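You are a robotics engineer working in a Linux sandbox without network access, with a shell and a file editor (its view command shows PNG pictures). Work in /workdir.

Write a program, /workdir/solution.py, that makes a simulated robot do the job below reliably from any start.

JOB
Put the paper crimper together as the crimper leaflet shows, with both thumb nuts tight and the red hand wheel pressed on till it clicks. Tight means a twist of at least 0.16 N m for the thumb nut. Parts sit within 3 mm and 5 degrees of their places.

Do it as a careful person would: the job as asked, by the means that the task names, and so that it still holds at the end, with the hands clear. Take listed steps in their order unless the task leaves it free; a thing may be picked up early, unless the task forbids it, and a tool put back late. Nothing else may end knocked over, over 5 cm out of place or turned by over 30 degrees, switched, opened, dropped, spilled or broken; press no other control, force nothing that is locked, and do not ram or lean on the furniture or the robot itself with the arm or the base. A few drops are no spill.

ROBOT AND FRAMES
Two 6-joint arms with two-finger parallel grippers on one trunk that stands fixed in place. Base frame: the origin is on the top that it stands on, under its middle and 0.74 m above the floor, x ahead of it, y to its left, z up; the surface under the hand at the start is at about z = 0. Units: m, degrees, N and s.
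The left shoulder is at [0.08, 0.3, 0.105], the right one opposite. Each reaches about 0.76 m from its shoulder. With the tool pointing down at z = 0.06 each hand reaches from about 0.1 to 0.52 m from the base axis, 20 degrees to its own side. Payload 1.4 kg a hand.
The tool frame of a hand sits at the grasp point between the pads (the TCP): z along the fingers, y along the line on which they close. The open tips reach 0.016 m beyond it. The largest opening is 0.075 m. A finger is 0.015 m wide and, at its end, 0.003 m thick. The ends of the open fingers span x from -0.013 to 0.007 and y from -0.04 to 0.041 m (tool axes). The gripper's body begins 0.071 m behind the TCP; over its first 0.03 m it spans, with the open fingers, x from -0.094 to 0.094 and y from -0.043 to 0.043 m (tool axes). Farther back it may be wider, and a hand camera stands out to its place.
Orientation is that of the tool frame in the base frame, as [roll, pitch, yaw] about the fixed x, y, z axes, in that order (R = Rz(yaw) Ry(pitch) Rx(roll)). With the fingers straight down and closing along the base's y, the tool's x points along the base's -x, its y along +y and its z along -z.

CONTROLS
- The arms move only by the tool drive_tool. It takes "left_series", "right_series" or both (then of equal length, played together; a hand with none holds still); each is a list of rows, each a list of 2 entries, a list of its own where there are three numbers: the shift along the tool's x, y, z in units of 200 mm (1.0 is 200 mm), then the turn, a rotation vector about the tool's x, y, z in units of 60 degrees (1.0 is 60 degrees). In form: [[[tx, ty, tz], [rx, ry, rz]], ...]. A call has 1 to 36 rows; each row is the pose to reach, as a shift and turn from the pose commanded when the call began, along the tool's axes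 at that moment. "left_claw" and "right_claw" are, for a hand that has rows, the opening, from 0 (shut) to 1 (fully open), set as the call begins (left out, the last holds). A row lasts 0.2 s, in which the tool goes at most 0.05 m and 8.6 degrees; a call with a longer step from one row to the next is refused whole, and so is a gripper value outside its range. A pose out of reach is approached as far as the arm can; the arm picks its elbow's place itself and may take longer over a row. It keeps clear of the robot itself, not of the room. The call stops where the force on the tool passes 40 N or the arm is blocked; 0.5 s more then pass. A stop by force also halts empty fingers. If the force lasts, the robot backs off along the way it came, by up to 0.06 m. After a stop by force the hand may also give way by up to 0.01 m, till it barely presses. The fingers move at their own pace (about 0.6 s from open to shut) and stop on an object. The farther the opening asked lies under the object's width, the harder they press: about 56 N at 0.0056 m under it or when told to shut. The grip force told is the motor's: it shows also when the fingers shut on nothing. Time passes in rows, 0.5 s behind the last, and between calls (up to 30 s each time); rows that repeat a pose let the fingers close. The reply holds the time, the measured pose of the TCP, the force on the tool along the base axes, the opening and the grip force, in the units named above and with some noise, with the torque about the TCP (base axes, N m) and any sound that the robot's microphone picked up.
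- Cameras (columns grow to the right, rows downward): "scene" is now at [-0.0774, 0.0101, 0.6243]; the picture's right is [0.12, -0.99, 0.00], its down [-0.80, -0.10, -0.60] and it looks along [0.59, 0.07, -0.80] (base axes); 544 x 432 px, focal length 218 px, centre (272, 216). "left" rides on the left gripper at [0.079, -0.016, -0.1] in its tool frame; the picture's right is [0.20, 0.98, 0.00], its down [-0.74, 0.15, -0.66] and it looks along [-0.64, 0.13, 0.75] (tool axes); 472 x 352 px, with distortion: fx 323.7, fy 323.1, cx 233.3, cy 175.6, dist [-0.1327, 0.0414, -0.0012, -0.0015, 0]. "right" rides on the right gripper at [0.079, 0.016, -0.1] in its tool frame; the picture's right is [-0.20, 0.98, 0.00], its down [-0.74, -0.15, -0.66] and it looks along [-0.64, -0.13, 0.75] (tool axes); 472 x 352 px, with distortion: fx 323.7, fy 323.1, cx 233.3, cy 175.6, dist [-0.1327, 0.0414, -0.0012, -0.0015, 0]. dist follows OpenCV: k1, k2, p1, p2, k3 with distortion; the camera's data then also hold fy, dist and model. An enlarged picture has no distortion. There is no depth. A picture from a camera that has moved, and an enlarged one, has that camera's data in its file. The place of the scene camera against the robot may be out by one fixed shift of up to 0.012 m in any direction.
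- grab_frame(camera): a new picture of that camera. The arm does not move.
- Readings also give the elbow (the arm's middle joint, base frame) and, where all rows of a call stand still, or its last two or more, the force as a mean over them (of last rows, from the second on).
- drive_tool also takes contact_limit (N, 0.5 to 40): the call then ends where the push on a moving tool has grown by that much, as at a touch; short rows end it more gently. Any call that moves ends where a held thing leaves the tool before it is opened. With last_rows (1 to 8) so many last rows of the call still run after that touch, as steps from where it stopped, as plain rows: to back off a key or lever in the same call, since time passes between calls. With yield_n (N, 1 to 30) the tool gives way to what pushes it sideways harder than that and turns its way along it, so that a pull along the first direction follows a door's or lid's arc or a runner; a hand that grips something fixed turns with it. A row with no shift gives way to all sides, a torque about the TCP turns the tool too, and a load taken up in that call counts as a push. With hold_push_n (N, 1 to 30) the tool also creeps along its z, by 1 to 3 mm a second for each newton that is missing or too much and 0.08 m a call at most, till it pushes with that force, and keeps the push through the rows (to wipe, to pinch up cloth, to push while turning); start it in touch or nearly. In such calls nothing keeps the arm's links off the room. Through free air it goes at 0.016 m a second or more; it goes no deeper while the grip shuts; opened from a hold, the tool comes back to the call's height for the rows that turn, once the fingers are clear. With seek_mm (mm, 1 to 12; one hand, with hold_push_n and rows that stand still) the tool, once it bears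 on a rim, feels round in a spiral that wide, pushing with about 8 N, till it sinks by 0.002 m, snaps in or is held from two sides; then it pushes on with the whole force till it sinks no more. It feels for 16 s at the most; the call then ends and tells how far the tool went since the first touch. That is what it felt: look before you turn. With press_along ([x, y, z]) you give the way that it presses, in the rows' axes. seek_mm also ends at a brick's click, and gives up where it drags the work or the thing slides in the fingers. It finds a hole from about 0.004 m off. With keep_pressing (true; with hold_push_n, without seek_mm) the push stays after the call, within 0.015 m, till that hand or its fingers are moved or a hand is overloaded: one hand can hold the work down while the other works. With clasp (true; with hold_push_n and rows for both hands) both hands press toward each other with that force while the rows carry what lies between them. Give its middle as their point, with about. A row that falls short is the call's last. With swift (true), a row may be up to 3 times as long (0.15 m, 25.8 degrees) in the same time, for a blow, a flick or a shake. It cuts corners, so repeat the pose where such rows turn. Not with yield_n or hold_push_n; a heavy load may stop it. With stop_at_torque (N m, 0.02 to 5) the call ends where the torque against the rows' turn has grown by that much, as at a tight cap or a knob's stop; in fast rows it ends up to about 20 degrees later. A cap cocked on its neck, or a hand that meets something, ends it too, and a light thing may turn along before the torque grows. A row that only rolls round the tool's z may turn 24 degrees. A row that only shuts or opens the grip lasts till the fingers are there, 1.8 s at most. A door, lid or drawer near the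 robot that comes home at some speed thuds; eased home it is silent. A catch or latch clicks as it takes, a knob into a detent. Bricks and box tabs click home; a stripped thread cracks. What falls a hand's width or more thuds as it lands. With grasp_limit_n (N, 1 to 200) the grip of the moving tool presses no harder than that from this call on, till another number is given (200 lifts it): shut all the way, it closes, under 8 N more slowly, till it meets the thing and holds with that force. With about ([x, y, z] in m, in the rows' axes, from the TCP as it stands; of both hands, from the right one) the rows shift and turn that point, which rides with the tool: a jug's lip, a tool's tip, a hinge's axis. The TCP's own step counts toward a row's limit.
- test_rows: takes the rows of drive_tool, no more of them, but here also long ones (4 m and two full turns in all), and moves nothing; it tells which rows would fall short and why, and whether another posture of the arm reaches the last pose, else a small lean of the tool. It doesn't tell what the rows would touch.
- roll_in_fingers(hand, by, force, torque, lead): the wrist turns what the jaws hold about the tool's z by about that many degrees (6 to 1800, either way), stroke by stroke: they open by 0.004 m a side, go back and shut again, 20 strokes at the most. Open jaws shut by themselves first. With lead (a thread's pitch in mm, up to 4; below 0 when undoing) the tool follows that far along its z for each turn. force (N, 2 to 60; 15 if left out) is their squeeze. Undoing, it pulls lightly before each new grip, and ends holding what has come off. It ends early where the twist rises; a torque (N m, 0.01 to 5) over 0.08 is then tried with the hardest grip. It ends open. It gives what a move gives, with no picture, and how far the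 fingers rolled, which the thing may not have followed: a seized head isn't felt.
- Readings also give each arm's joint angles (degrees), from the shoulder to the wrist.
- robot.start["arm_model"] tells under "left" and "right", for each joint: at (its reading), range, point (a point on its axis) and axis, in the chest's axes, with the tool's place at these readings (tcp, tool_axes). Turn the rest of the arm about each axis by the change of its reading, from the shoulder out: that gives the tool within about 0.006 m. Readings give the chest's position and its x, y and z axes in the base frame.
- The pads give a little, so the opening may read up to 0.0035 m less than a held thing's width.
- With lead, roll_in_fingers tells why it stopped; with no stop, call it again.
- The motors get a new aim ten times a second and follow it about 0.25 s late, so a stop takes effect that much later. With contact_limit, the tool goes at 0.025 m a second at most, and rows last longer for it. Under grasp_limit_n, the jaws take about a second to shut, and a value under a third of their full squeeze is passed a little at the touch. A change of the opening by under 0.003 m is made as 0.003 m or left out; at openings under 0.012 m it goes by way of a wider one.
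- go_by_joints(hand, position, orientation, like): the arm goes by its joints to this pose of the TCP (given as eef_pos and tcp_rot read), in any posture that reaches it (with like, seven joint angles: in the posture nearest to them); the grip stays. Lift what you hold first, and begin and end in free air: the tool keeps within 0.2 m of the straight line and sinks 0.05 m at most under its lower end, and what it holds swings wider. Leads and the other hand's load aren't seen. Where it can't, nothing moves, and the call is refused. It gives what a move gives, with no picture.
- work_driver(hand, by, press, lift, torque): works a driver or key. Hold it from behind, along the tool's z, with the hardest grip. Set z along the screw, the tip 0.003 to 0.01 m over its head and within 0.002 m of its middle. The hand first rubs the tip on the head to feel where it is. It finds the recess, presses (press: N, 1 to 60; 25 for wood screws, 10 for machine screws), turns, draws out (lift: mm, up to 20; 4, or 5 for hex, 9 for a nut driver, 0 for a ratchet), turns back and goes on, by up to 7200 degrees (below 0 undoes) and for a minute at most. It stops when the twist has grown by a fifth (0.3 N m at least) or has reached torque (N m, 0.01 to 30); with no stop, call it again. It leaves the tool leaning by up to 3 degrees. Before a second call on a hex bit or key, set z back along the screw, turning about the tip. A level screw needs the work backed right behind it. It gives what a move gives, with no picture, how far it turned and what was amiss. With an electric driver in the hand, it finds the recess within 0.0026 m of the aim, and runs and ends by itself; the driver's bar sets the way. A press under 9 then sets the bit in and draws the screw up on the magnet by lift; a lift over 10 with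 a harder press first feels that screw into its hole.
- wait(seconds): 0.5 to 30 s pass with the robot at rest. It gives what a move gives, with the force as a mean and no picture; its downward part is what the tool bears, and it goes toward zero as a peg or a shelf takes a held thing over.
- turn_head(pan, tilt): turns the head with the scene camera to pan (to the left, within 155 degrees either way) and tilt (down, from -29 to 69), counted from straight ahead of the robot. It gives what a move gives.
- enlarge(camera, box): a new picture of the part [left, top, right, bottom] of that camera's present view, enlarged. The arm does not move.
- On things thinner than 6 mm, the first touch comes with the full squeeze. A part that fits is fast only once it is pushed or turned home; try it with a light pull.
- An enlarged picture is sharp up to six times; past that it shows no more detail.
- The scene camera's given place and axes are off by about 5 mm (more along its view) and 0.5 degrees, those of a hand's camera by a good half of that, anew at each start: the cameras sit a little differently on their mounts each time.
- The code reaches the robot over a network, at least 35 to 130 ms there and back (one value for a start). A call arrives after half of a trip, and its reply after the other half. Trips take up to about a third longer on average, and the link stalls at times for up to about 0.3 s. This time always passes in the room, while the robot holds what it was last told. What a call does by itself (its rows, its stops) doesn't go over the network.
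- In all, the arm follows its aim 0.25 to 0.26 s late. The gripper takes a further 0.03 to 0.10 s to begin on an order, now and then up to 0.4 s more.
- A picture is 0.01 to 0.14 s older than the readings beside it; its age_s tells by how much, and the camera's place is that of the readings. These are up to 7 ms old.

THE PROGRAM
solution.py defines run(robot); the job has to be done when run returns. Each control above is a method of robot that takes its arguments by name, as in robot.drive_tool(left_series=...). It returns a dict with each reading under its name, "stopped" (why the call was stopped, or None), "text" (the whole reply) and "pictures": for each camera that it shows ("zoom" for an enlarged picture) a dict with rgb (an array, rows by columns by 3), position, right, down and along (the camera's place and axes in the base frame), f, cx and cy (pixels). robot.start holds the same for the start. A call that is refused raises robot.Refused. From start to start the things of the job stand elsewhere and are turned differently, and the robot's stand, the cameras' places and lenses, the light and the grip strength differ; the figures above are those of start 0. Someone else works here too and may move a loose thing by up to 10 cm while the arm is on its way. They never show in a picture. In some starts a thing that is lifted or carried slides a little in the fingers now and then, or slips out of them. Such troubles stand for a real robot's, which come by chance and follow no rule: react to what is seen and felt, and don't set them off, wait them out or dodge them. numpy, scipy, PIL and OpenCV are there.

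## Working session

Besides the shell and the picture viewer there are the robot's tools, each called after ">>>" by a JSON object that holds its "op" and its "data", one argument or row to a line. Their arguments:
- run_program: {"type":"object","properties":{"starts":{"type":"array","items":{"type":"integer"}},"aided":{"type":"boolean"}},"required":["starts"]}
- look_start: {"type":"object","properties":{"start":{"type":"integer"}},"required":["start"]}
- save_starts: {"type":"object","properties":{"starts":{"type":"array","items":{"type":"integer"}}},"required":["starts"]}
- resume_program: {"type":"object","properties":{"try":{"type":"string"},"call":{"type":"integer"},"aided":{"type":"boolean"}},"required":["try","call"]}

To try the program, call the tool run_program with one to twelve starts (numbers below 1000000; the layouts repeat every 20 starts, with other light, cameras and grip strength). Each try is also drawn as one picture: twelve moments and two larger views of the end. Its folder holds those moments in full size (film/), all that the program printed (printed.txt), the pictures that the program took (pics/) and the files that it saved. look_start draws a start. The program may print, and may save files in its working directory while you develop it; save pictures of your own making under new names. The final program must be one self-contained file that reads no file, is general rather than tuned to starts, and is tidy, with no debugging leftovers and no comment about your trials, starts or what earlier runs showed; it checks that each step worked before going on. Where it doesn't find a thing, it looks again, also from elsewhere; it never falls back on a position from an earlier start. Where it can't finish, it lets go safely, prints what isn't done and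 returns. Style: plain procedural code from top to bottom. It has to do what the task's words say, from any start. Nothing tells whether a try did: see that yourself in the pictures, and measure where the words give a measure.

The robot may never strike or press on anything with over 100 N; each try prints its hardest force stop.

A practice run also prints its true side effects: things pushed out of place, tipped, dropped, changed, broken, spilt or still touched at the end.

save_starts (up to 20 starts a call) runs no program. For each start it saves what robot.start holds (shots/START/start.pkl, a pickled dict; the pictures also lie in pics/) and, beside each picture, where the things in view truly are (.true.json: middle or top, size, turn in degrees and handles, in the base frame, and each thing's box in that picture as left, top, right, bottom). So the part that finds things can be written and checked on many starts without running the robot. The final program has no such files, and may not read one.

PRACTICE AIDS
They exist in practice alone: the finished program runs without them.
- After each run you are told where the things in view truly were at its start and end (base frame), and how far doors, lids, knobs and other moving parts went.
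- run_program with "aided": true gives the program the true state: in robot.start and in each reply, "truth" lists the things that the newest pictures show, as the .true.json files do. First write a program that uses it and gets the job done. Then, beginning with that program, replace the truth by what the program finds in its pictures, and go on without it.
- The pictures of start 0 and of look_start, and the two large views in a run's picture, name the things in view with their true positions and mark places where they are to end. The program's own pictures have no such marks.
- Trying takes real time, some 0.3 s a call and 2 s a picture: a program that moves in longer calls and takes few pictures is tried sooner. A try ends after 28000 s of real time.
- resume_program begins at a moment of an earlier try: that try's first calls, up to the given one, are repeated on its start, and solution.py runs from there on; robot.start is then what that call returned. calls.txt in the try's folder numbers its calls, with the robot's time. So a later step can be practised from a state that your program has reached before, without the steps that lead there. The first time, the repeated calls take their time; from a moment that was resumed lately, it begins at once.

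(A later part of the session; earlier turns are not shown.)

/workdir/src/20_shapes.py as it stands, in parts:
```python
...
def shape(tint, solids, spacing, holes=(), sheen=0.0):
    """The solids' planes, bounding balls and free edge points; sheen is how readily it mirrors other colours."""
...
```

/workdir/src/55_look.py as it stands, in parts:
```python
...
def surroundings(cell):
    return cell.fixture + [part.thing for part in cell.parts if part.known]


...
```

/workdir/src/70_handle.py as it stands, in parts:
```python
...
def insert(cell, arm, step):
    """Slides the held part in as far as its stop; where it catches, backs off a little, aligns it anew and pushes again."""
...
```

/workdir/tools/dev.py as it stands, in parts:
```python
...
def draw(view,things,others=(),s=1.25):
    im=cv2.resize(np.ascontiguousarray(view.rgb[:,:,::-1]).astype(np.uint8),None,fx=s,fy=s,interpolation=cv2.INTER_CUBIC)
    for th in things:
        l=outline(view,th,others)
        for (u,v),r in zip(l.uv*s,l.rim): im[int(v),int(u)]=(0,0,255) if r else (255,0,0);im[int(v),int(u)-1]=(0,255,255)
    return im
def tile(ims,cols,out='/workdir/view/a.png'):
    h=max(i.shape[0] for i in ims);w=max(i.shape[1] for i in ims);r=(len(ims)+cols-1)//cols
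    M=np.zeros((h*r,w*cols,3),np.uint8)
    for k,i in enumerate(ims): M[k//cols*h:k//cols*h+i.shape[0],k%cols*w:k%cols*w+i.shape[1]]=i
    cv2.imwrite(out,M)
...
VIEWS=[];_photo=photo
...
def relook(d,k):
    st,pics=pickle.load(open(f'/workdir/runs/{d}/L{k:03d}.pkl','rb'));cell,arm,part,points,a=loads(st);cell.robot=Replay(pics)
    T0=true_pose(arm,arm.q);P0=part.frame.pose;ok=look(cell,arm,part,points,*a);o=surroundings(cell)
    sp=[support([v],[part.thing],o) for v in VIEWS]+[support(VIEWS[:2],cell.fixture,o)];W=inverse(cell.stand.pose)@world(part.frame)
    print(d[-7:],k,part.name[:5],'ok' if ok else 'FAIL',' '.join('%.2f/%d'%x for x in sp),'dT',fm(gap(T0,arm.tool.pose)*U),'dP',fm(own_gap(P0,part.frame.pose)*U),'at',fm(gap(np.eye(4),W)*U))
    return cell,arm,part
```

>>> {"op": "run_program", "data": {
  "starts": [0,12]
}}

```text
start 0: the program ran to its end; ended at 941 s after 888 calls; force stops 0; side effects: none; picture: runs/025_start0/film.png
truly, at the start (base frame, m): driving roller middle [0.265, 0.14, 0.024], turned 10.0 degrees; idler roller middle [0.327, 0.146, 0.024], turned -5.0 degrees; pressure block middle [0.225, -0.196, 0.023], turned -56.0 degrees; pressure block middle [0.231, -0.116, 0.023], turned 3.0 degrees; bridge plate middle [0.363, -0.236, 0.023], turned -90.0 degrees; thumb nut middle [0.446, -0.154, 0.017], turned -83.0 degrees; thumb nut middle [0.392, -0.035, 0.017], turned -144.0 degrees; hand wheel middle [0.404, 0.136, 0.03], turned -180.0 degrees; crimper project board middle [0.337, -0.05, 0.014], turned -90.0 degrees; crimper stand middle [0.305, -0.05, 0.064], turned -90.0 degrees; crimper leaflet middle [0.589, -0.053, 0.133], turned -87.0 degrees; purple scrapbook album middle [0.617, 0.525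, 0.048], turned -95.0 degrees; grey scrapbook album middle [0.617, 0.525, 0.016], turned -87.0 degrees; red twine spool middle [0.677, -0.58, 0.04], turned 90.0 degrees; green twine spool middle [0.637, -0.66, 0.04], turned 90.0 degrees
truly, at the end (base frame, m): driving roller middle [0.305, -0.06, 0.046], turned 180.0 degrees; idler roller middle [0.305, -0.051, 0.073], turned 0.0 degrees; pressure block middle [0.305, -0.105, 0.091], turned -90.0 degrees; pressure block middle [0.305, 0.006, 0.091], turned -90.0 degrees; bridge plate middle [0.363, -0.236, 0.023], turned -90.0 degrees; thumb nut middle [0.446, -0.154, 0.017], turned -83.0 degrees; thumb nut middle [0.392, -0.035, 0.017], turned -144.0 degrees; hand wheel middle [0.404, 0.136, 0.03], turned -180.0 degrees; purple scrapbook album middle [0.617, 0.525, 0.048], turned -95.0 degrees; grey scrapbook album middle [0.617, 0.525, 0.016], turned -87.0 degrees; crimper stand middle [0.305, -0.05, 0.064], turned -90.0 degrees; crimper project board middle [0.337, -0.05, 0.014], turned -90.0 degrees; red twine spool middle [0.677, -0.58, 0.04], turned 90.0 degrees; green twine spool middle [0.637, -0.66, 0.04], turned 90.0 degrees
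>>> right pressure block False c887 real 809
Not done: right pressure block, bridge plate, left thumb nut, right thumb nut, hand wheel.

start 12: the program ran to its end; ended at 706 s after 542 calls; force stops 0; side effects: none; picture: runs/025_start12/film.png
truly, at the start (base frame, m): driving roller middle [0.265, 0.19, 0.024], turned 10.0 degrees; idler roller middle [0.327, 0.196, 0.024], turned -8.0 degrees; pressure block middle [0.192, -0.113, 0.007], turned -172.0 degrees; pressure block middle [0.18, 0.037, 0.007], turned -176.0 degrees; bridge plate middle [0.363, -0.186, 0.023], turned -90.0 degrees; thumb nut middle [0.445, -0.035, 0.017], turned -111.0 degrees; hand wheel middle [0.404, 0.186, 0.03], turned -180.0 degrees; crimper stand middle [0.305, 0.0, 0.064], turned -90.0 degrees; crimper project board middle [0.337, 0.0, 0.014], turned -90.0 degrees; crimper leaflet middle [0.58, 0.012, 0.133], turned -90.0 degrees; purple scrapbook album middle [0.617, 0.575, 0.048], turned -95.0 degrees; grey scrapbook album middle [0.617, 0.575, 0.016], turned -87.0 degrees; red twine spool middle [0.677, -0.53, 0.04], turned 90.0 degrees; green twine spool middle [0.637, -0.61, 0.04], turned 90.0 degrees
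truly, at the end (base frame, m): driving roller middle [0.305, -0.011, 0.046], turned 180.0 degrees; idler roller middle [0.305, 0.0, 0.073], turned 0.0 degrees; pressure block middle [0.192, -0.113, 0.007], turned -172.0 degrees; pressure block middle [0.29, 0.206, 0.017], turned -58.0 degrees; bridge plate middle [0.363, -0.186, 0.023], turned -90.0 degrees; thumb nut middle [0.445, -0.035, 0.017], turned -111.0 degrees; hand wheel middle [0.404, 0.186, 0.03], turned -180.0 degrees; purple scrapbook album middle [0.617, 0.575, 0.048], turned -95.0 degrees; grey scrapbook album middle [0.617, 0.575, 0.016], turned -87.0 degrees; green twine spool middle [0.637, -0.61, 0.04], turned 90.0 degrees; red twine spool middle [0.677, -0.53, 0.04], turned 90.0 degrees; crimper stand middle [0.305, 0.0, 0.064], turned -90.0 degrees; crimper project board middle [0.337, 0.0, 0.014], turned -90.0 degrees
>>> left pressure block False c541 real 740
Not done: left pressure block, right pressure block, bridge plate, left thumb nut, right thumb nut, hand wheel.
```

```bash
cd /workdir; for d in runs/025*; do echo $d; grep '^>' $d/log.txt | grep -v twist | cut -c1-170; done
```

```text
runs/025_start0
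> find_board c2 True cpu1
> learn_mount c4 True cpu0
> learn_mount c7 True cpu0
> search c11 driving roller True [-43 200 26 0 0 0] cpu6
> search c12 idler roller True [21 196 24 -0 -0 -0] cpu4
> search c13 bridge plate True [58 -186 23 -0 -0 -0] cpu5
> search c14 hand wheel True [98 186 30 0 -0 -0] cpu1
> search c15 pressure block True [-80 -146 30 -0 -0 34] cpu3
> search c16 pressure block True [-74 -66 29 -0 -0 -87] cpu2
> search c17 thumb nut True [86 15 17 -0 -0 -0] cpu1
> search c18 thumb nut True [141 -104 17 0 0 -0] cpu1
> locate_hand c20 True cpu0
> locate_hand c22 True cpu0
> locate_hand c24 True cpu0
> calibrate c24 True cpu2
> locate_hand c27 True cpu0
> locate_hand c29 True cpu0
> locate_hand c31 True cpu0
> calibrate c31 True cpu2
> choose c34 driving roller direct left c2.8 w27 -89/25>-90/25 op 16 16 from [-43 200 26 0 0 0] cpu0
> take c48 True cpu3
> insert c96 True cpu6
> check_seat c101 True cpu1
>>> driving roller True c101 real 122
> choose c103 idler roller direct left c3.0 w27 -90/25>-90/25 op 16 16 from [21 196 24 -0 -0 -0] cpu0
> take c117 True cpu4
> insert c171 True cpu8
> check_seat c176 True cpu1
>>> idler roller True c176 real 124
> choose c178 left pressure block direct right c3.1 w14 93/20>0/20 op 16 16 from [-75 -66 29 -0 -0 -87] cpu1
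> take c195 True cpu4
> travel FAILED right [-3 55 152 -0 160 0]
> insert c196 False cpu0
> check_seat c205 False cpu4
> search c209 pressure block True [-62 -50 29 38 24 -111] cpu2
> choose c209 left pressure block direct right c5.8 w14 65/53>0/15 op 16 16 from [-62 -50 29 38 24 -111] cpu0
> take c224 True cpu4
> insert c258 True cpu5
> check_seat c263 True cpu1
>>> left pressure block True c263 real 155
> choose c265 right pressure block direct right c2.1 w14 34/15>0/15 op 16 16 from [-80 -146 29 0 -0 34] cpu0
> take c279 True cpu3
> insert c318 True cpu5
> check_seat c323 False cpu1
> choose c325 right pressure block direct right c2.8 w14 0/15>0/15 op 16 16 from [0 -56 98 -5 0 -0] cpu0
> take c341 True cpu2
> insert c423 True cpu7
> check_seat c428 False cpu1
> choose c430 right pressure block direct right c2.7 w14 0/15>0/15 op 16 16 from [0 -56 98 -4 -0 -0] cpu0
> take c446 True cpu1
> insert c468 True cpu2
> check_seat c473 False cpu1
> choose c475 right pressure block direct right c2.8 w14 0/15>0/15 op 16 16 from [-0 -56 98 -5 -0 -0] cpu0
> take c491 True cpu2
> insert c521 True cpu3
> check_seat c526 False cpu0
> choose c528 right pressure block direct right c2.9 w14 0/15>0/15 op 16 16 from [-0 -56 98 -5 -0 -0] cpu0
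> take c543 True cpu2
> insert c565 True cpu3
> check_seat c570 False cpu1
> choose c572 right pressure block direct right c2.9 w14 0/15>0/15 op 16 16 from [0 -56 98 -5 0 -0] cpu0
> take c587 True cpu2
> insert c616 True cpu3
> check_seat c621 False cpu1
> choose c623 right pressure block direct right c2.9 w14 0/15>0/15 op 16 16 from [0 -55 98 -5 -0 0] cpu0
> take c639 True cpu2
> insert c654 True cpu2
> check_seat c659 False cpu1
> choose c661 right pressure block direct right c3.0 w14 0/15>0/15 op 16 16 from [-0 -55 98 -6 -0 0] cpu0
> take c677 True cpu2
> insert c698 True cpu2
> check_seat c703 False cpu1
> choose c705 right pressure block direct right c3.0 w14 1/15>0/15 op 16 16 from [-0 -55 98 -6 -0 0] cpu0
> take c721 True cpu1
> insert c740 True cpu1
> check_seat c745 False cpu0
> choose c747 right pressure block direct right c2.8 w14 0/15>0/15 op 16 16 from [0 -55 97 -5 -0 -0] cpu0
> take c763 True cpu1
> insert c788 True cpu2
> check_seat c793 False cpu0
> choose c795 right pressure block direct right c3.0 w14 -0/15>0/15 op 16 16 from [1 -56 98 -6 -0 -0] cpu0
> take c811 True cpu1
> insert c834 True cpu2
> check_seat c839 False cpu0
> choose c841 right pressure block direct right c2.9 w14 0/15>0/15 op 16 16 from [-0 -56 98 -5 -0 -0] cpu0
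> take c858 True cpu1
> insert c882 True cpu2
> check_seat c887 False cpu0
>>> right pressure block False c887 real 809
runs/025_start12
> find_board c2 True cpu1
> learn_mount c4 True cpu0
> learn_mount c7 True cpu0
> search c11 driving roller True [-42 199 25 -0 0 0] cpu6
> search c12 idler roller True [22 196 24 -0 0 -0] cpu4
> search c13 bridge plate True [57 -186 23 -0 -0 -0] cpu4
> search c14 hand wheel True [98 186 30 0 0 0] cpu1
> search c15 pressure block True [-133 36 7 72 -66 -66] cpu3
> search c16 pressure block True [-122 -113 7 73 -64 -64] cpu2
> search c17 thumb nut True [139 -35 17 -0 0 0] cpu1
> search c20 thumb nut False [-47 270 23 1 -127 -127] cpu2
> locate_hand c22 True cpu0
> locate_hand c24 True cpu0
> locate_hand c26 True cpu0
> calibrate c26 True cpu2
> locate_hand c29 True cpu0
> locate_hand c31 True cpu0
> locate_hand c33 True cpu0
> calibrate c33 True cpu2
> choose c36 driving roller direct left c2.6 w27 -90/25>-90/25 op 16 16 from [-42 199 25 -0 0 0] cpu0
> take c52 True cpu2
> insert c101 True cpu6
> check_seat c106 True cpu1
>>> driving roller True c106 real 126
> choose c108 idler roller direct left c2.8 w27 -90/25>-90/25 op 16 16 from [21 196 24 -0 -0 -0] cpu0
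> take c122 True cpu3
> insert c149 True cpu5
> check_seat c154 True cpu1
>>> idler roller True c154 real 83
> choose c156 left pressure block stage[-11 200 31 11 0 0] left c12.1 w46 -173/-25>-90/54 op 16 16 from [-121 -113 7 73 -64 -64] cpu11
> take c164 False cpu2
> search c167 hand wheel False [99 186 29 0 -0 1] cpu1
> choose c167 left pressure block stage[-10 200 17 88 24 24] left c18.7 w46 -175/5>-60/5 op 16 16 from [-132 36 7 72 -66 -66] cpu21
> take c183 True cpu2
> lay_down c201 True cpu3
> choose c203 left pressure block stage[-12 200 17 88 24 24] left c19.3 w46 -60/15>-60/15 op 16 16 from [-12 200 16 -29 110 -110] cpu18
> take c217 True cpu2
> lay_down c235 True cpu3
> choose c237 left pressure block stage[-11 200 17 88 24 24] left c19.3 w46 -60/16>-60/15 op 16 16 from [-12 199 16 -30 110 -110] cpu18
> take c251 True cpu2
> lay_down c269 True cpu3
> choose c271 left pressure block stage[-11 200 17 88 24 24] left c19.3 w46 -60/15>-60/15 op 16 16 from [-12 199 16 -30 110 -110] cpu16
> take c285 True cpu2
> lay_down c303 True cpu3
> choose c305 left pressure block stage[-11 200 17 88 24 24] left c19.3 w46 -60/16>-60/15 op 16 16 from [-11 200 16 -30 109 -110] cpu18
> take c319 True cpu2
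> lay_down c337 True cpu2
> choose c339 left pressure block stage[-11 200 17 88 24 24] left c19.3 w46 -60/16>-60/15 op 16 16 from [-11 200 16 -30 109 -110] cpu11
> take c353 True cpu2
> lay_down c371 True cpu2
> choose c373 left pressure block stage[-11 200 17 88 24 24] left c19.3 w46 -58/16>-60/15 op 16 16 from [-11 199 16 -31 108 -109] cpu11
> take c387 True cpu2
> lay_down c405 True cpu2
> choose c407 left pressure block stage[-11 200 17 88 24 24] left c19.3 w46 -60/16>-60/15 op 16 16 from [-11 200 16 -30 109 -110] cpu11
> take c421 True cpu1
> lay_down c439 True cpu3
> choose c441 left pressure block stage[-11 200 17 88 24 24] left c19.3 w46 -60/15>-60/15 op 16 16 from [-11 199 16 -30 110 -110] cpu15
> take c455 True cpu2
> lay_down c473 True cpu2
> choose c475 left pressure block stage[-11 200 17 88 24 24] left c19.3 w46 -59/16>-60/15 op 16 16 from [-11 199 16 -30 109 -110] cpu12
> take c489 True cpu1
> lay_down c507 True cpu2
> choose c509 left pressure block stage[-11 200 17 88 24 24] left c19.3 w46 -60/16>-60/15 op 16 16 from [-11 200 16 -30 109 -110] cpu13
> take c523 True cpu2
> lay_down c541 True cpu2
>>> left pressure block False c541 real 740
```

```bash
cd /workdir && grep -A7 'choose c156' runs/025_start12/log.txt | cut -c1-220; grep -B14 -A12 'insert c318' runs/025_start0/log.txt | cut -c1-220; grep -A40 'take c48' runs/025_start0/log.txt | cut -c1-200
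```

```text
> choose c156 left pressure block stage[-11 200 31 11 0 0] left c12.1 w46 -173/-25>-90/54 op 16 16 from [-121 -113 7 73 -64 -64] cpu11
 L21 c160 press ok sup 0.94/205 0.95/205 0.00/0 0.99/153 dT [-1.6 -1.8 0.5 -0.1 0.1 -0.2] dP [0.4 -0.8 0.1 -3.8 0.6 3.2] at [-121.5 -113.8 6.3 67.8 -62.4 -62.5]
   s [2.1 3.2 -30.0] short [0.7 1.1 -1.3 0.1 0.5 0.3] F [0 0 -0] w 61.5
 L22 c164 press ok sup 0.95/194 0.94/194 0.00/0 1.00/105 dT [0.3 0.2 -0.2 0.1 -0.0 0.0] dP [0.2 -0.3 1.1 -5.7 -0.1 2.8] at [-122.6 -114.1 6.1 61.4 -60.0 -62.8]
> take c164 False cpu2
> search c167 hand wheel False [99 186 29 0 -0 1] cpu1
> choose c167 left pressure block stage[-10 200 17 88 24 24] left c18.7 w46 -175/5>-60/5 op 16 16 from [-132 36 7 72 -66 -66] cpu21
 L23 c171 press ok sup 0.98/262 0.98/262 0.00/0 1.00/22 dT [0.0 -0.1 0.1 -0.0 -0.0 -0.0] dP [-0.1 -0.5 0.2 -0.1 -0.5 -0.4] at [-132.7 36.0 6.5 71.6 -65.7 -66.3]
   n [0.3 -0.0 0.3 0.3 -0.1 0.2] got [0.0 -0.0 -0.0 0.0 -0.0 0.2] dq [-0.1 -0.0 0.0 -0.0 -0.0 -0.2]
   n [0.3 -0.0 0.3 0.3 -0.1 0.1] got [0.1 0.1 0.1 0.1 -0.1 0.0] dq [0.0 -0.1 0.1 -0.1 0.1 0.0]
 L43 c301 press ok sup 0.94/160 0.92/165 0.76/70 0.91/419 dT [-0.2 0.3 -0.3 0.0 0.1 0.0] dP [0.1 0.0 -0.0 0.1 -0.1 -0.1] at [-0.4 -54.6 126.2 -0.2 0.1 -0.1]
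   n [0.4 -0.4 0.5 0.2 -0.1 0.1] got [0.1 0.1 -0.0 0.0 -0.0 0.0] dq [-0.0 -0.0 0.0 -0.0 0.1 -0.0]
   n [0.3 -0.4 0.5 0.1 -0.1 0.1] got [0.2 -0.1 0.1 -0.1 0.0 0.0] dq [-0.1 0.1 -0.1 0.1 0.1 -0.0]
   n [0.1 -0.4 0.4 0.2 -0.1 0.1] got [0.0 -0.4 -0.0 -0.1 -0.0 0.3] dq [0.0 0.0 -0.0 0.0 0.0 -0.3]
 L44 c307 press ok sup 0.95/160 0.93/166 0.77/72 0.91/417 dT [0.3 -0.4 0.3 -0.0 -0.1 0.0] dP [-0.1 0.0 0.1 -0.1 -0.0 -0.0] at [0.1 -55.3 126.6 -0.4 -0.0 0.1]
   n [-0.1 0.4 0.1 0.4 0.0 -0.1] got [0.1 0.1 0.2 0.0 -0.0 -0.1] dq [0.0 0.0 -0.1 0.0 -0.0 0.2]
 L45 c311 press ok sup 0.96/161 0.93/166 0.82/72 0.92/418 dT [0.0 -0.0 -0.1 0.0 -0.0 -0.0] dP [-0.0 0.0 0.0 0.0 0.0 -0.0] at [0.1 -55.2 126.8 -0.4 -0.0 -0.0]
   n [0.0 0.0 -7.0 0.0 0.0 0.0] got [0.5 -0.2 -6.1 -0.9 0.9 0.1] dq [0.1 1.2 -0.0 0.1 0.1 -0.3]
   s [-0.9 0.0 -10.0] short [-0.7 -0.3 0.3 0.2 0.1 0.0] F [2 1 0] w 13.0
   s [-0.7 -0.3 -10.0] short [-0.7 -0.5 -0.6 0.1 0.1 0.1] F [1 2 -1] w 13.0
   s [-0.7 -0.5 -4.6] short [-0.3 -0.5 -2.7 -0.2 0.3 -0.1] F [1 0 1] w 13.0
 L46 c318 press ok sup 0.94/122 0.94/140 0.81/62 0.85/320 dT [-0.1 -0.9 -0.5 0.1 0.1 -0.2] dP [0.4 -0.1 -0.3 -0.0 -0.2 0.1] at [0.7 -55.5 98.1 0.2 -0.4 -0.0]
> insert c318 True cpu5
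   s [0.0 0.0 28.0] short [-1.9 -0.8 -2.4 -0.3 0.5 -0.2] F [-0 -1 -2] w 30.0
 L47 c323 press ok sup 1.00/202 0.98/209 0.91/104 0.82/377 dT [0.0 -0.6 -0.3 -0.0 0.1 -0.1] dP [0.4 -0.7 -0.4 -4.7 0.1 -0.1] at [0.4 -55.8 98.3 -4.7 0.1 -0.1]
> check_seat c323 False cpu1
> choose c325 right pressure block direct right c2.8 w14 0/15>0/15 op 16 16 from [0 -56 98 -5 0 -0] cpu0
 L48 c329 press ok sup 0.98/192 0.97/206 0.98/42 0.77/396 dT [-0.5 0.7 0.4 0.1 0.0 0.1] dP [0.8 -0.3 -0.7 -2.3 -0.5 0.0] at [1.2 -56.2 97.6 -7.0 -0.4 -0.1]
   s [0.4 -0.7 -29.6] short [-0.3 -0.8 -0.4 -0.0 0.1 -0.1] F [2 0 -1] w 30.0
 L49 c333 press ok sup 0.92/189 0.89/206 0.86/19 0.81/342 dT [-0.0 -0.3 0.1 0.0 0.0 -0.1] dP [0.1 0.5 0.2 4.7 -0.1 -0.1] at [1.4 -55.8 97.8 -2.3 -0.5 -0.1]
   s [-0.1 -1.1 -14.2] short [-0.1 -0.3 -1.3 0.1 0.5 -0.0] F [-0 -1 -2] w 30.0
 L50 c337 press ok sup 0.95/155 0.96/157 0.99/79 0.72/368 dT [-0.0 -1.0 -0.5 -0.0 0.1 -0.1] dP [0.5 -0.7 -0.7 -6.3 -0.5 0.1] at [1.8 -56.4 97.1 -8.5 -1.0 -0.1]
   n [0.1 1.5 1.6 5.8 -0.1 -1.8] got [-0.0 2.2 1.3 2.7 -0.6 -1.8] dq [2.0 1.8 -1.7 1.6 3.0 0.4]
   n [0.2 -0.7 0.4 3.1 0.6 -0.0] got [-0.5 -0.7 -0.3 1.0 -0.7 0.5] dq [0.4 -0.0 -0.1 0.2 1.3 0.9]
   s [0.0 0.0 40.0] short [0.4 -0.4 0.1 0.0 0.0 -0.3] F [-1 -1 -1] w 13.0
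> take c48 True cpu3
 L4 c52 drivi ok sup 0.84/177 0.83/163 0.96/200 0.84/503 dT [-1.3 -2.1 -1.3 0.3 -0.2 -0.1] dP [-0.5 2.4 -0.4 -0.7 0.0 0.2] at [-2.8 2.8 109.3 1.3 0.9 0.1]
   n [2.8 -2.8 0.3 -1.3 -0.9 -0.1] got [2.1 -1.7 -0.4 -0.4 -0.5 -0.2] dq [-0.1 0.0 0.2 -0.8 0.2 -0.4]
   n [0.8 -1.1 0.7 -0.9 -0.4 0.1] got [0.0 -0.0 0.1 0.0 -0.0 -0.0] dq [-0.0 0.0 -0.0 0.0 -0.0 -0.0]
   n [0.7 -1.1 0.6 -0.9 -0.4 0.1] got [0.6 -0.8 0.3 -0.2 -0.1 -0.0] dq [0.0 -0.0 -0.0 -0.2 -0.0 0.1]
   n [0.2 -0.3 0.3 -0.7 -0.3 0.1] got [-0.0 0.1 0.0 0.0 0.0 0.0] dq [-0.1 -0.0 0.0 0.0 -0.0 -0.1]
   n [0.2 -0.4 0.3 -0.7 -0.3 0.1] got [1.4 -1.5 0.2 -0.3 -0.3 0.0] dq [0.1 0.1 -0.0 -0.4 0.1 0.1]
   n [-1.2 1.1 0.1 -0.4 0.0 0.1] got [-2.5 2.9 -0.6 0.6 0.7 0.4] dq [-0.0 -0.1 0.1 0.7 -0.1 0.5]
 L5 c61 drivi ok sup 0.92/176 0.90/180 0.97/190 0.92/503 dT [-0.0 -0.9 1.0 0.1 -0.1 -0.1] dP [0.9 0.3 -2.2 -1.6 0.0 -0.8] at [-0.4 1.3 107.6 -0.5 0.5 -0.5]
   n [0.4 -1.3 1.9 0.5 -0.5 0.5] got [1.4 -2.4 0.3 -0.5 -0.2 0.4] dq [-0.0 0.1 -0.1 -0.6 -0.0 0.5]
   n [-0.9 1.1 1.6 1.0 -0.4 0.1] got [-0.3 0.4 -0.1 0.0 0.1 0.1] dq [0.0 -0.1 0.1 -0.0 -0.0 0.1]
   n [-0.6 0.7 1.7 0.9 -0.4 0.0] got [-1.7 2.3 -0.0 0.6 0.4 0.1] dq [-0.1 0.1 -0.2 0.8 0.0 0.1]
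   n [1.1 -1.6 1.7 0.4 -0.8 -0.0] got [0.6 -0.8 -0.3 -0.3 -0.2 -0.0] dq [-0.0 -0.1 0.3 -0.5 -0.0 -0.0]
   n [0.5 -0.8 2.1 0.7 -0.7 -0.0] got [1.4 -2.1 0.9 -0.5 -0.3 0.0] dq [-0.0 -0.1 -0.0 -0.6 0.1 0.1]
   n [-0.9 1.3 1.2 1.2 -0.3 -0.1] got [-0.6 0.8 -0.4 0.3 0.2 0.0] dq [0.0 0.2 -0.2 0.4 -0.0 -0.1]
 L6 c70 drivi ok sup 0.91/175 0.89/181 0.96/197 0.92/506 dT [0.1 -0.1 0.3 0.1 -0.0 0.0] dP [0.2 -0.2 -0.2 -0.1 -0.0 0.1] at [0.7 -0.7 108.0 -0.9 0.5 0.2]
   n [-0.7 0.7 1.5 0.9 -0.5 -0.2] got [-1.2 1.8 -0.6 0.4 0.3 0.0] dq [0.1 -0.0 0.1 0.4 0.0 0.1]
   n [0.5 -1.1 2.1 0.5 -0.8 -0.2] got [0.7 -1.1 0.9 -0.3 -0.2 -0.0] dq [0.0 -0.0 -0.1 -0.2 -0.1 -0.1]
   n [-0.2 0.0 1.2 0.8 -0.6 -0.2] got [-0.1 -0.1 0.0 -0.0 -0.0 -0.0] dq [0.0 -0.0 0.1 -0.1 0.1 0.0]
   n [-0.1 0.2 1.2 0.8 -0.5 -0.2] got [0.0 -0.0 -0.0 0.0 0.0 0.0] dq [-0.0 0.0 -0.0 0.0 -0.0 -0.0]
   n [-0.1 0.2 1.2 0.8 -0.5 -0.2] got [0.2 -0.0 -0.0 -0.1 -0.1 -0.2] dq [-0.0 -0.1 0.1 -0.1 -0.1 -0.3]
   n [-0.3 0.2 1.3 0.9 -0.4 -0.0] got [0.0 0.0 0.1 -0.0 -0.0 -0.0] dq [0.0 -0.0 0.0 -0.0 0.0 0.1]
 L7 c79 drivi ok sup 0.90/175 0.89/181 0.95/196 0.93/508 dT [0.2 -0.2 -0.1 0.1 0.0 0.0] dP [0.0 -0.1 -0.1 0.0 -0.0 0.1] at [0.5 -0.5 108.1 -0.8 0.4 0.1]
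   n [-0.5 0.5 1.4 0.8 -0.4 -0.1] got [-0.0 -0.1 0.1 -0.0 -0.0 -0.0] dq [0.0 0.0 -0.0 0.0 0.0 0.0]
   n [-0.5 0.5 1.3 0.8 -0.4 -0.1] got [0.0 0.0 0.0 0.0 0.0 0.0] dq [0.0 0.0 0.0 0.0 0.0 0.0]
   n [-0.5 0.5 1.3 0.8 -0.4 -0.1] got [-0.1 0.2 0.0 0.1 0.1 0.0] dq [-0.0 0.1 -0.2 0.2 -0.0 -0.1]
 L8 c85 drivi ok sup 0.91/175 0.89/181 0.95/196 0.94/508 dT [0.1 -0.0 0.0 0.0 0.0 0.0] dP [-0.1 0.0 0.1 -0.0 0.0 -0.0] at [0.3 -0.3 108.3 -0.7 0.5 0.1]
   n [0.0 0.0 -7.0 0.0 0.0 0.0] got [0.1 0.0 -3.0 0.2 0.2 0.0] dq [-0.0 0.3 0.2 -0.2 0.0 0.1]
   s [-0.6 0.3 -10.0] short [-0.0 -0.1 1.4 -0.0 -0.3 -0.0] F [0 -0 -2] w 26.2
   s [-0.0 -0.1 -10.0] short [0.2 -1.0 0.3 -0.2 -0.2 -0.0] F [3 -4 1] w 26.2
   s [0.2 -1.0 -10.0] short [0.6 -0.5 0.5 -0.2 -0.2 0.1] F [0 2 -2] w 26.2
   s [0.6 -0.5 -10.0] short [0.5 -0.5 -1.9 -0.1 -0.1 0.0] F [2 -2 0] w 26.2
   s [0.5 -0.5 -10.0] short [0.4 -0.8 -0.9 0.1 0.1 -0.1] F [0 -1 -1] w 26.2
   s [0.4 -0.8 -10.0] short [0.6 -0.8 -1.8 0.1 0.1 -0.0] F [1 -2 -1] w 26.2
   s [0.6 -0.8 -4.5] short [0.7 -1.3 -1.8 -0.1 -0.0 -0.0] F [1 0 -1] w 26.2
 L9 c96 drivi ok sup 0.94/79 0.94/79 0.78/84 0.86/710 dT [1.0 -0.5 1.1 -0.0 0.1 0.2] dP [-0.2 -0.6 -0.3 -0.5 -0.0 -0.2] at [0.1 0.1 45.6 -0.4 0.1 0.1]
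> insert c96 True cpu6
   s [0.0 0.0 71.9] short [0.7 0.6 2.4 0.1 0.1 0.0] F [-2 3 -3] w 43.3
 L10 c101 drivi ok sup 0.96/104 0.96/104 0.96/131 0.94/828 dT [0.5 0.1 1.0 -0.0 -0.1 -0.0] dP [-1.2 -0.5 -0.8 -0.2 -0.1 0.8] at [-1.1 -0.4 44.8 -0.2 -0.1 0.8]
> check_seat c101 True cpu1
>>> driving roller True c101 real 122
```

```bash
cd /workdir && export OMP_NUM_THREADS=1 OPENBLAS_NUM_THREADS=1 && cat > tools/z.py <<'EOF'
import sys;sys.path.insert(0,'/workdir/tools')
from dev import *
ims=[]
for a in sys.argv[1:]:
    d,k=a.split(':');cell,arm,part=relook(d,int(k))
    for v in VIEWS[1:]:
        v=Record(**vars(v));v.rgb=255*(v.rgb/255)**.7
        im=draw(v,cell.fixture+[part.thing],surroundings(cell),1.4);ims.append(im[(im.shape[0]-492)//2:][:492,(im.shape[1]-660)//2:][:,:660])
tile(ims,2)
EOF
python3 tools/z.py 025_start0:47 025_start12:22
```

```text
_start0 47 press ok 1.00/202 0.98/208 0.91/104 0.82/377 dT [0.0 -0.6 -0.3 -0.0 0.1 -0.1] dP [0.5 -0.7 -0.4 -4.6 0.1 -0.1] at [0.5 -55.7 98.3 -4.6 0.1 -0.1]
start12 22 press ok 0.96/194 0.95/194 0.00/0 1.00/105 dT [0.3 0.2 -0.2 0.1 -0.0 0.0] dP [0.2 -0.2 1.0 -5.7 -0.0 2.8] at [-122.6 -114.1 6.2 61.5 -60.0 -62.8]
```

View /workdir/view/a.png

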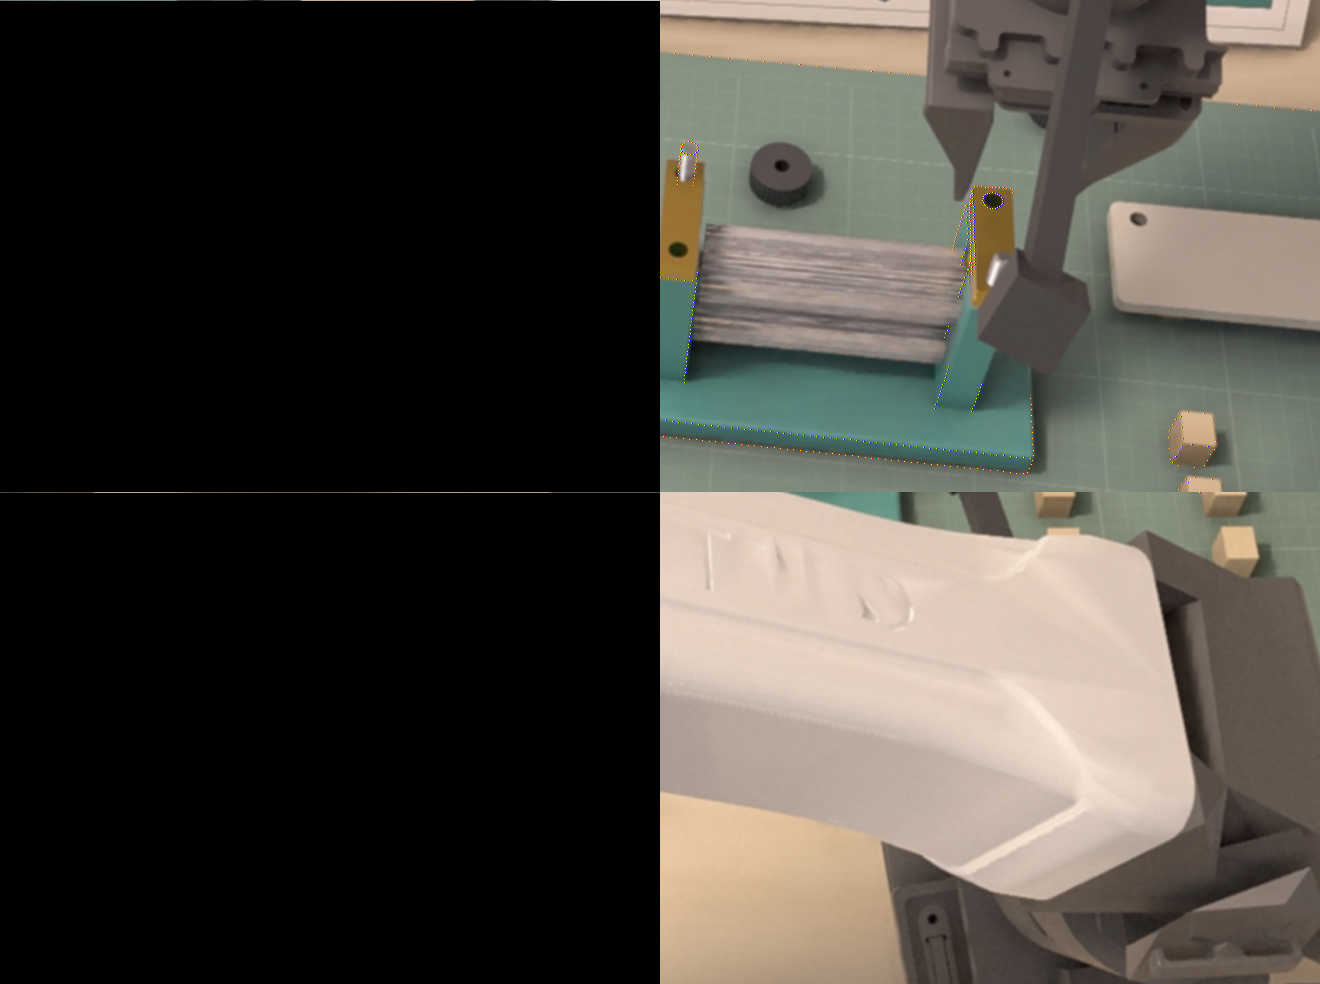

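```bash
cd /workdir && export OMP_NUM_THREADS=1 OPENBLAS_NUM_THREADS=1 && cat > tools/z.py <<'EOF'
import sys;sys.path.insert(0,'/workdir/tools')
from dev import *
ims=[]
for a in sys.argv[1:]:
    d,k,js=a.split(':');cell,arm,part=relook(d,int(k))
    for j in js:
        v=Record(**vars(VIEWS[int(j)]));v.rgb=255*(v.rgb/255)**.7
        im=draw(v,cell.fixture+[part.thing],surroundings(cell),1.41);ims.append(im[(im.shape[0]-492)//2:][:492,(im.shape[1]-660)//2:][:,:660])
tile(ims,2)
EOF
python3 tools/z.py 025_start0:47:1 025_start0:50:1 025_start12:21:1 025_start12:22:1
```

```text
_start0 47 press ok 1.00/202 0.98/208 0.91/104 0.82/377 dT [0.0 -0.6 -0.3 -0.0 0.1 -0.1] dP [0.5 -0.7 -0.4 -4.6 0.1 -0.1] at [0.5 -55.7 98.3 -4.6 0.1 -0.1]
_start0 50 press ok 0.94/155 0.96/157 0.99/79 0.73/368 dT [-0.0 -1.0 -0.5 -0.0 0.1 -0.1] dP [0.4 -0.7 -0.7 -6.4 -0.4 0.1] at [1.8 -56.4 97.1 -8.7 -0.9 -0.1]
start12 21 press ok 0.94/205 0.95/205 0.00/0 0.99/153 dT [-1.5 -1.8 0.5 -0.1 0.1 -0.2] dP [0.4 -0.8 0.1 -3.8 0.6 3.1] at [-121.5 -113.8 6.3 67.8 -62.4 -62.6]
start12 22 press ok 0.96/194 0.95/194 0.00/0 1.00/105 dT [0.3 0.2 -0.2 0.1 -0.0 0.0] dP [0.2 -0.2 1.0 -5.7 -0.0 2.8] at [-122.6 -114.1 6.2 61.5 -60.0 -62.8]
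```

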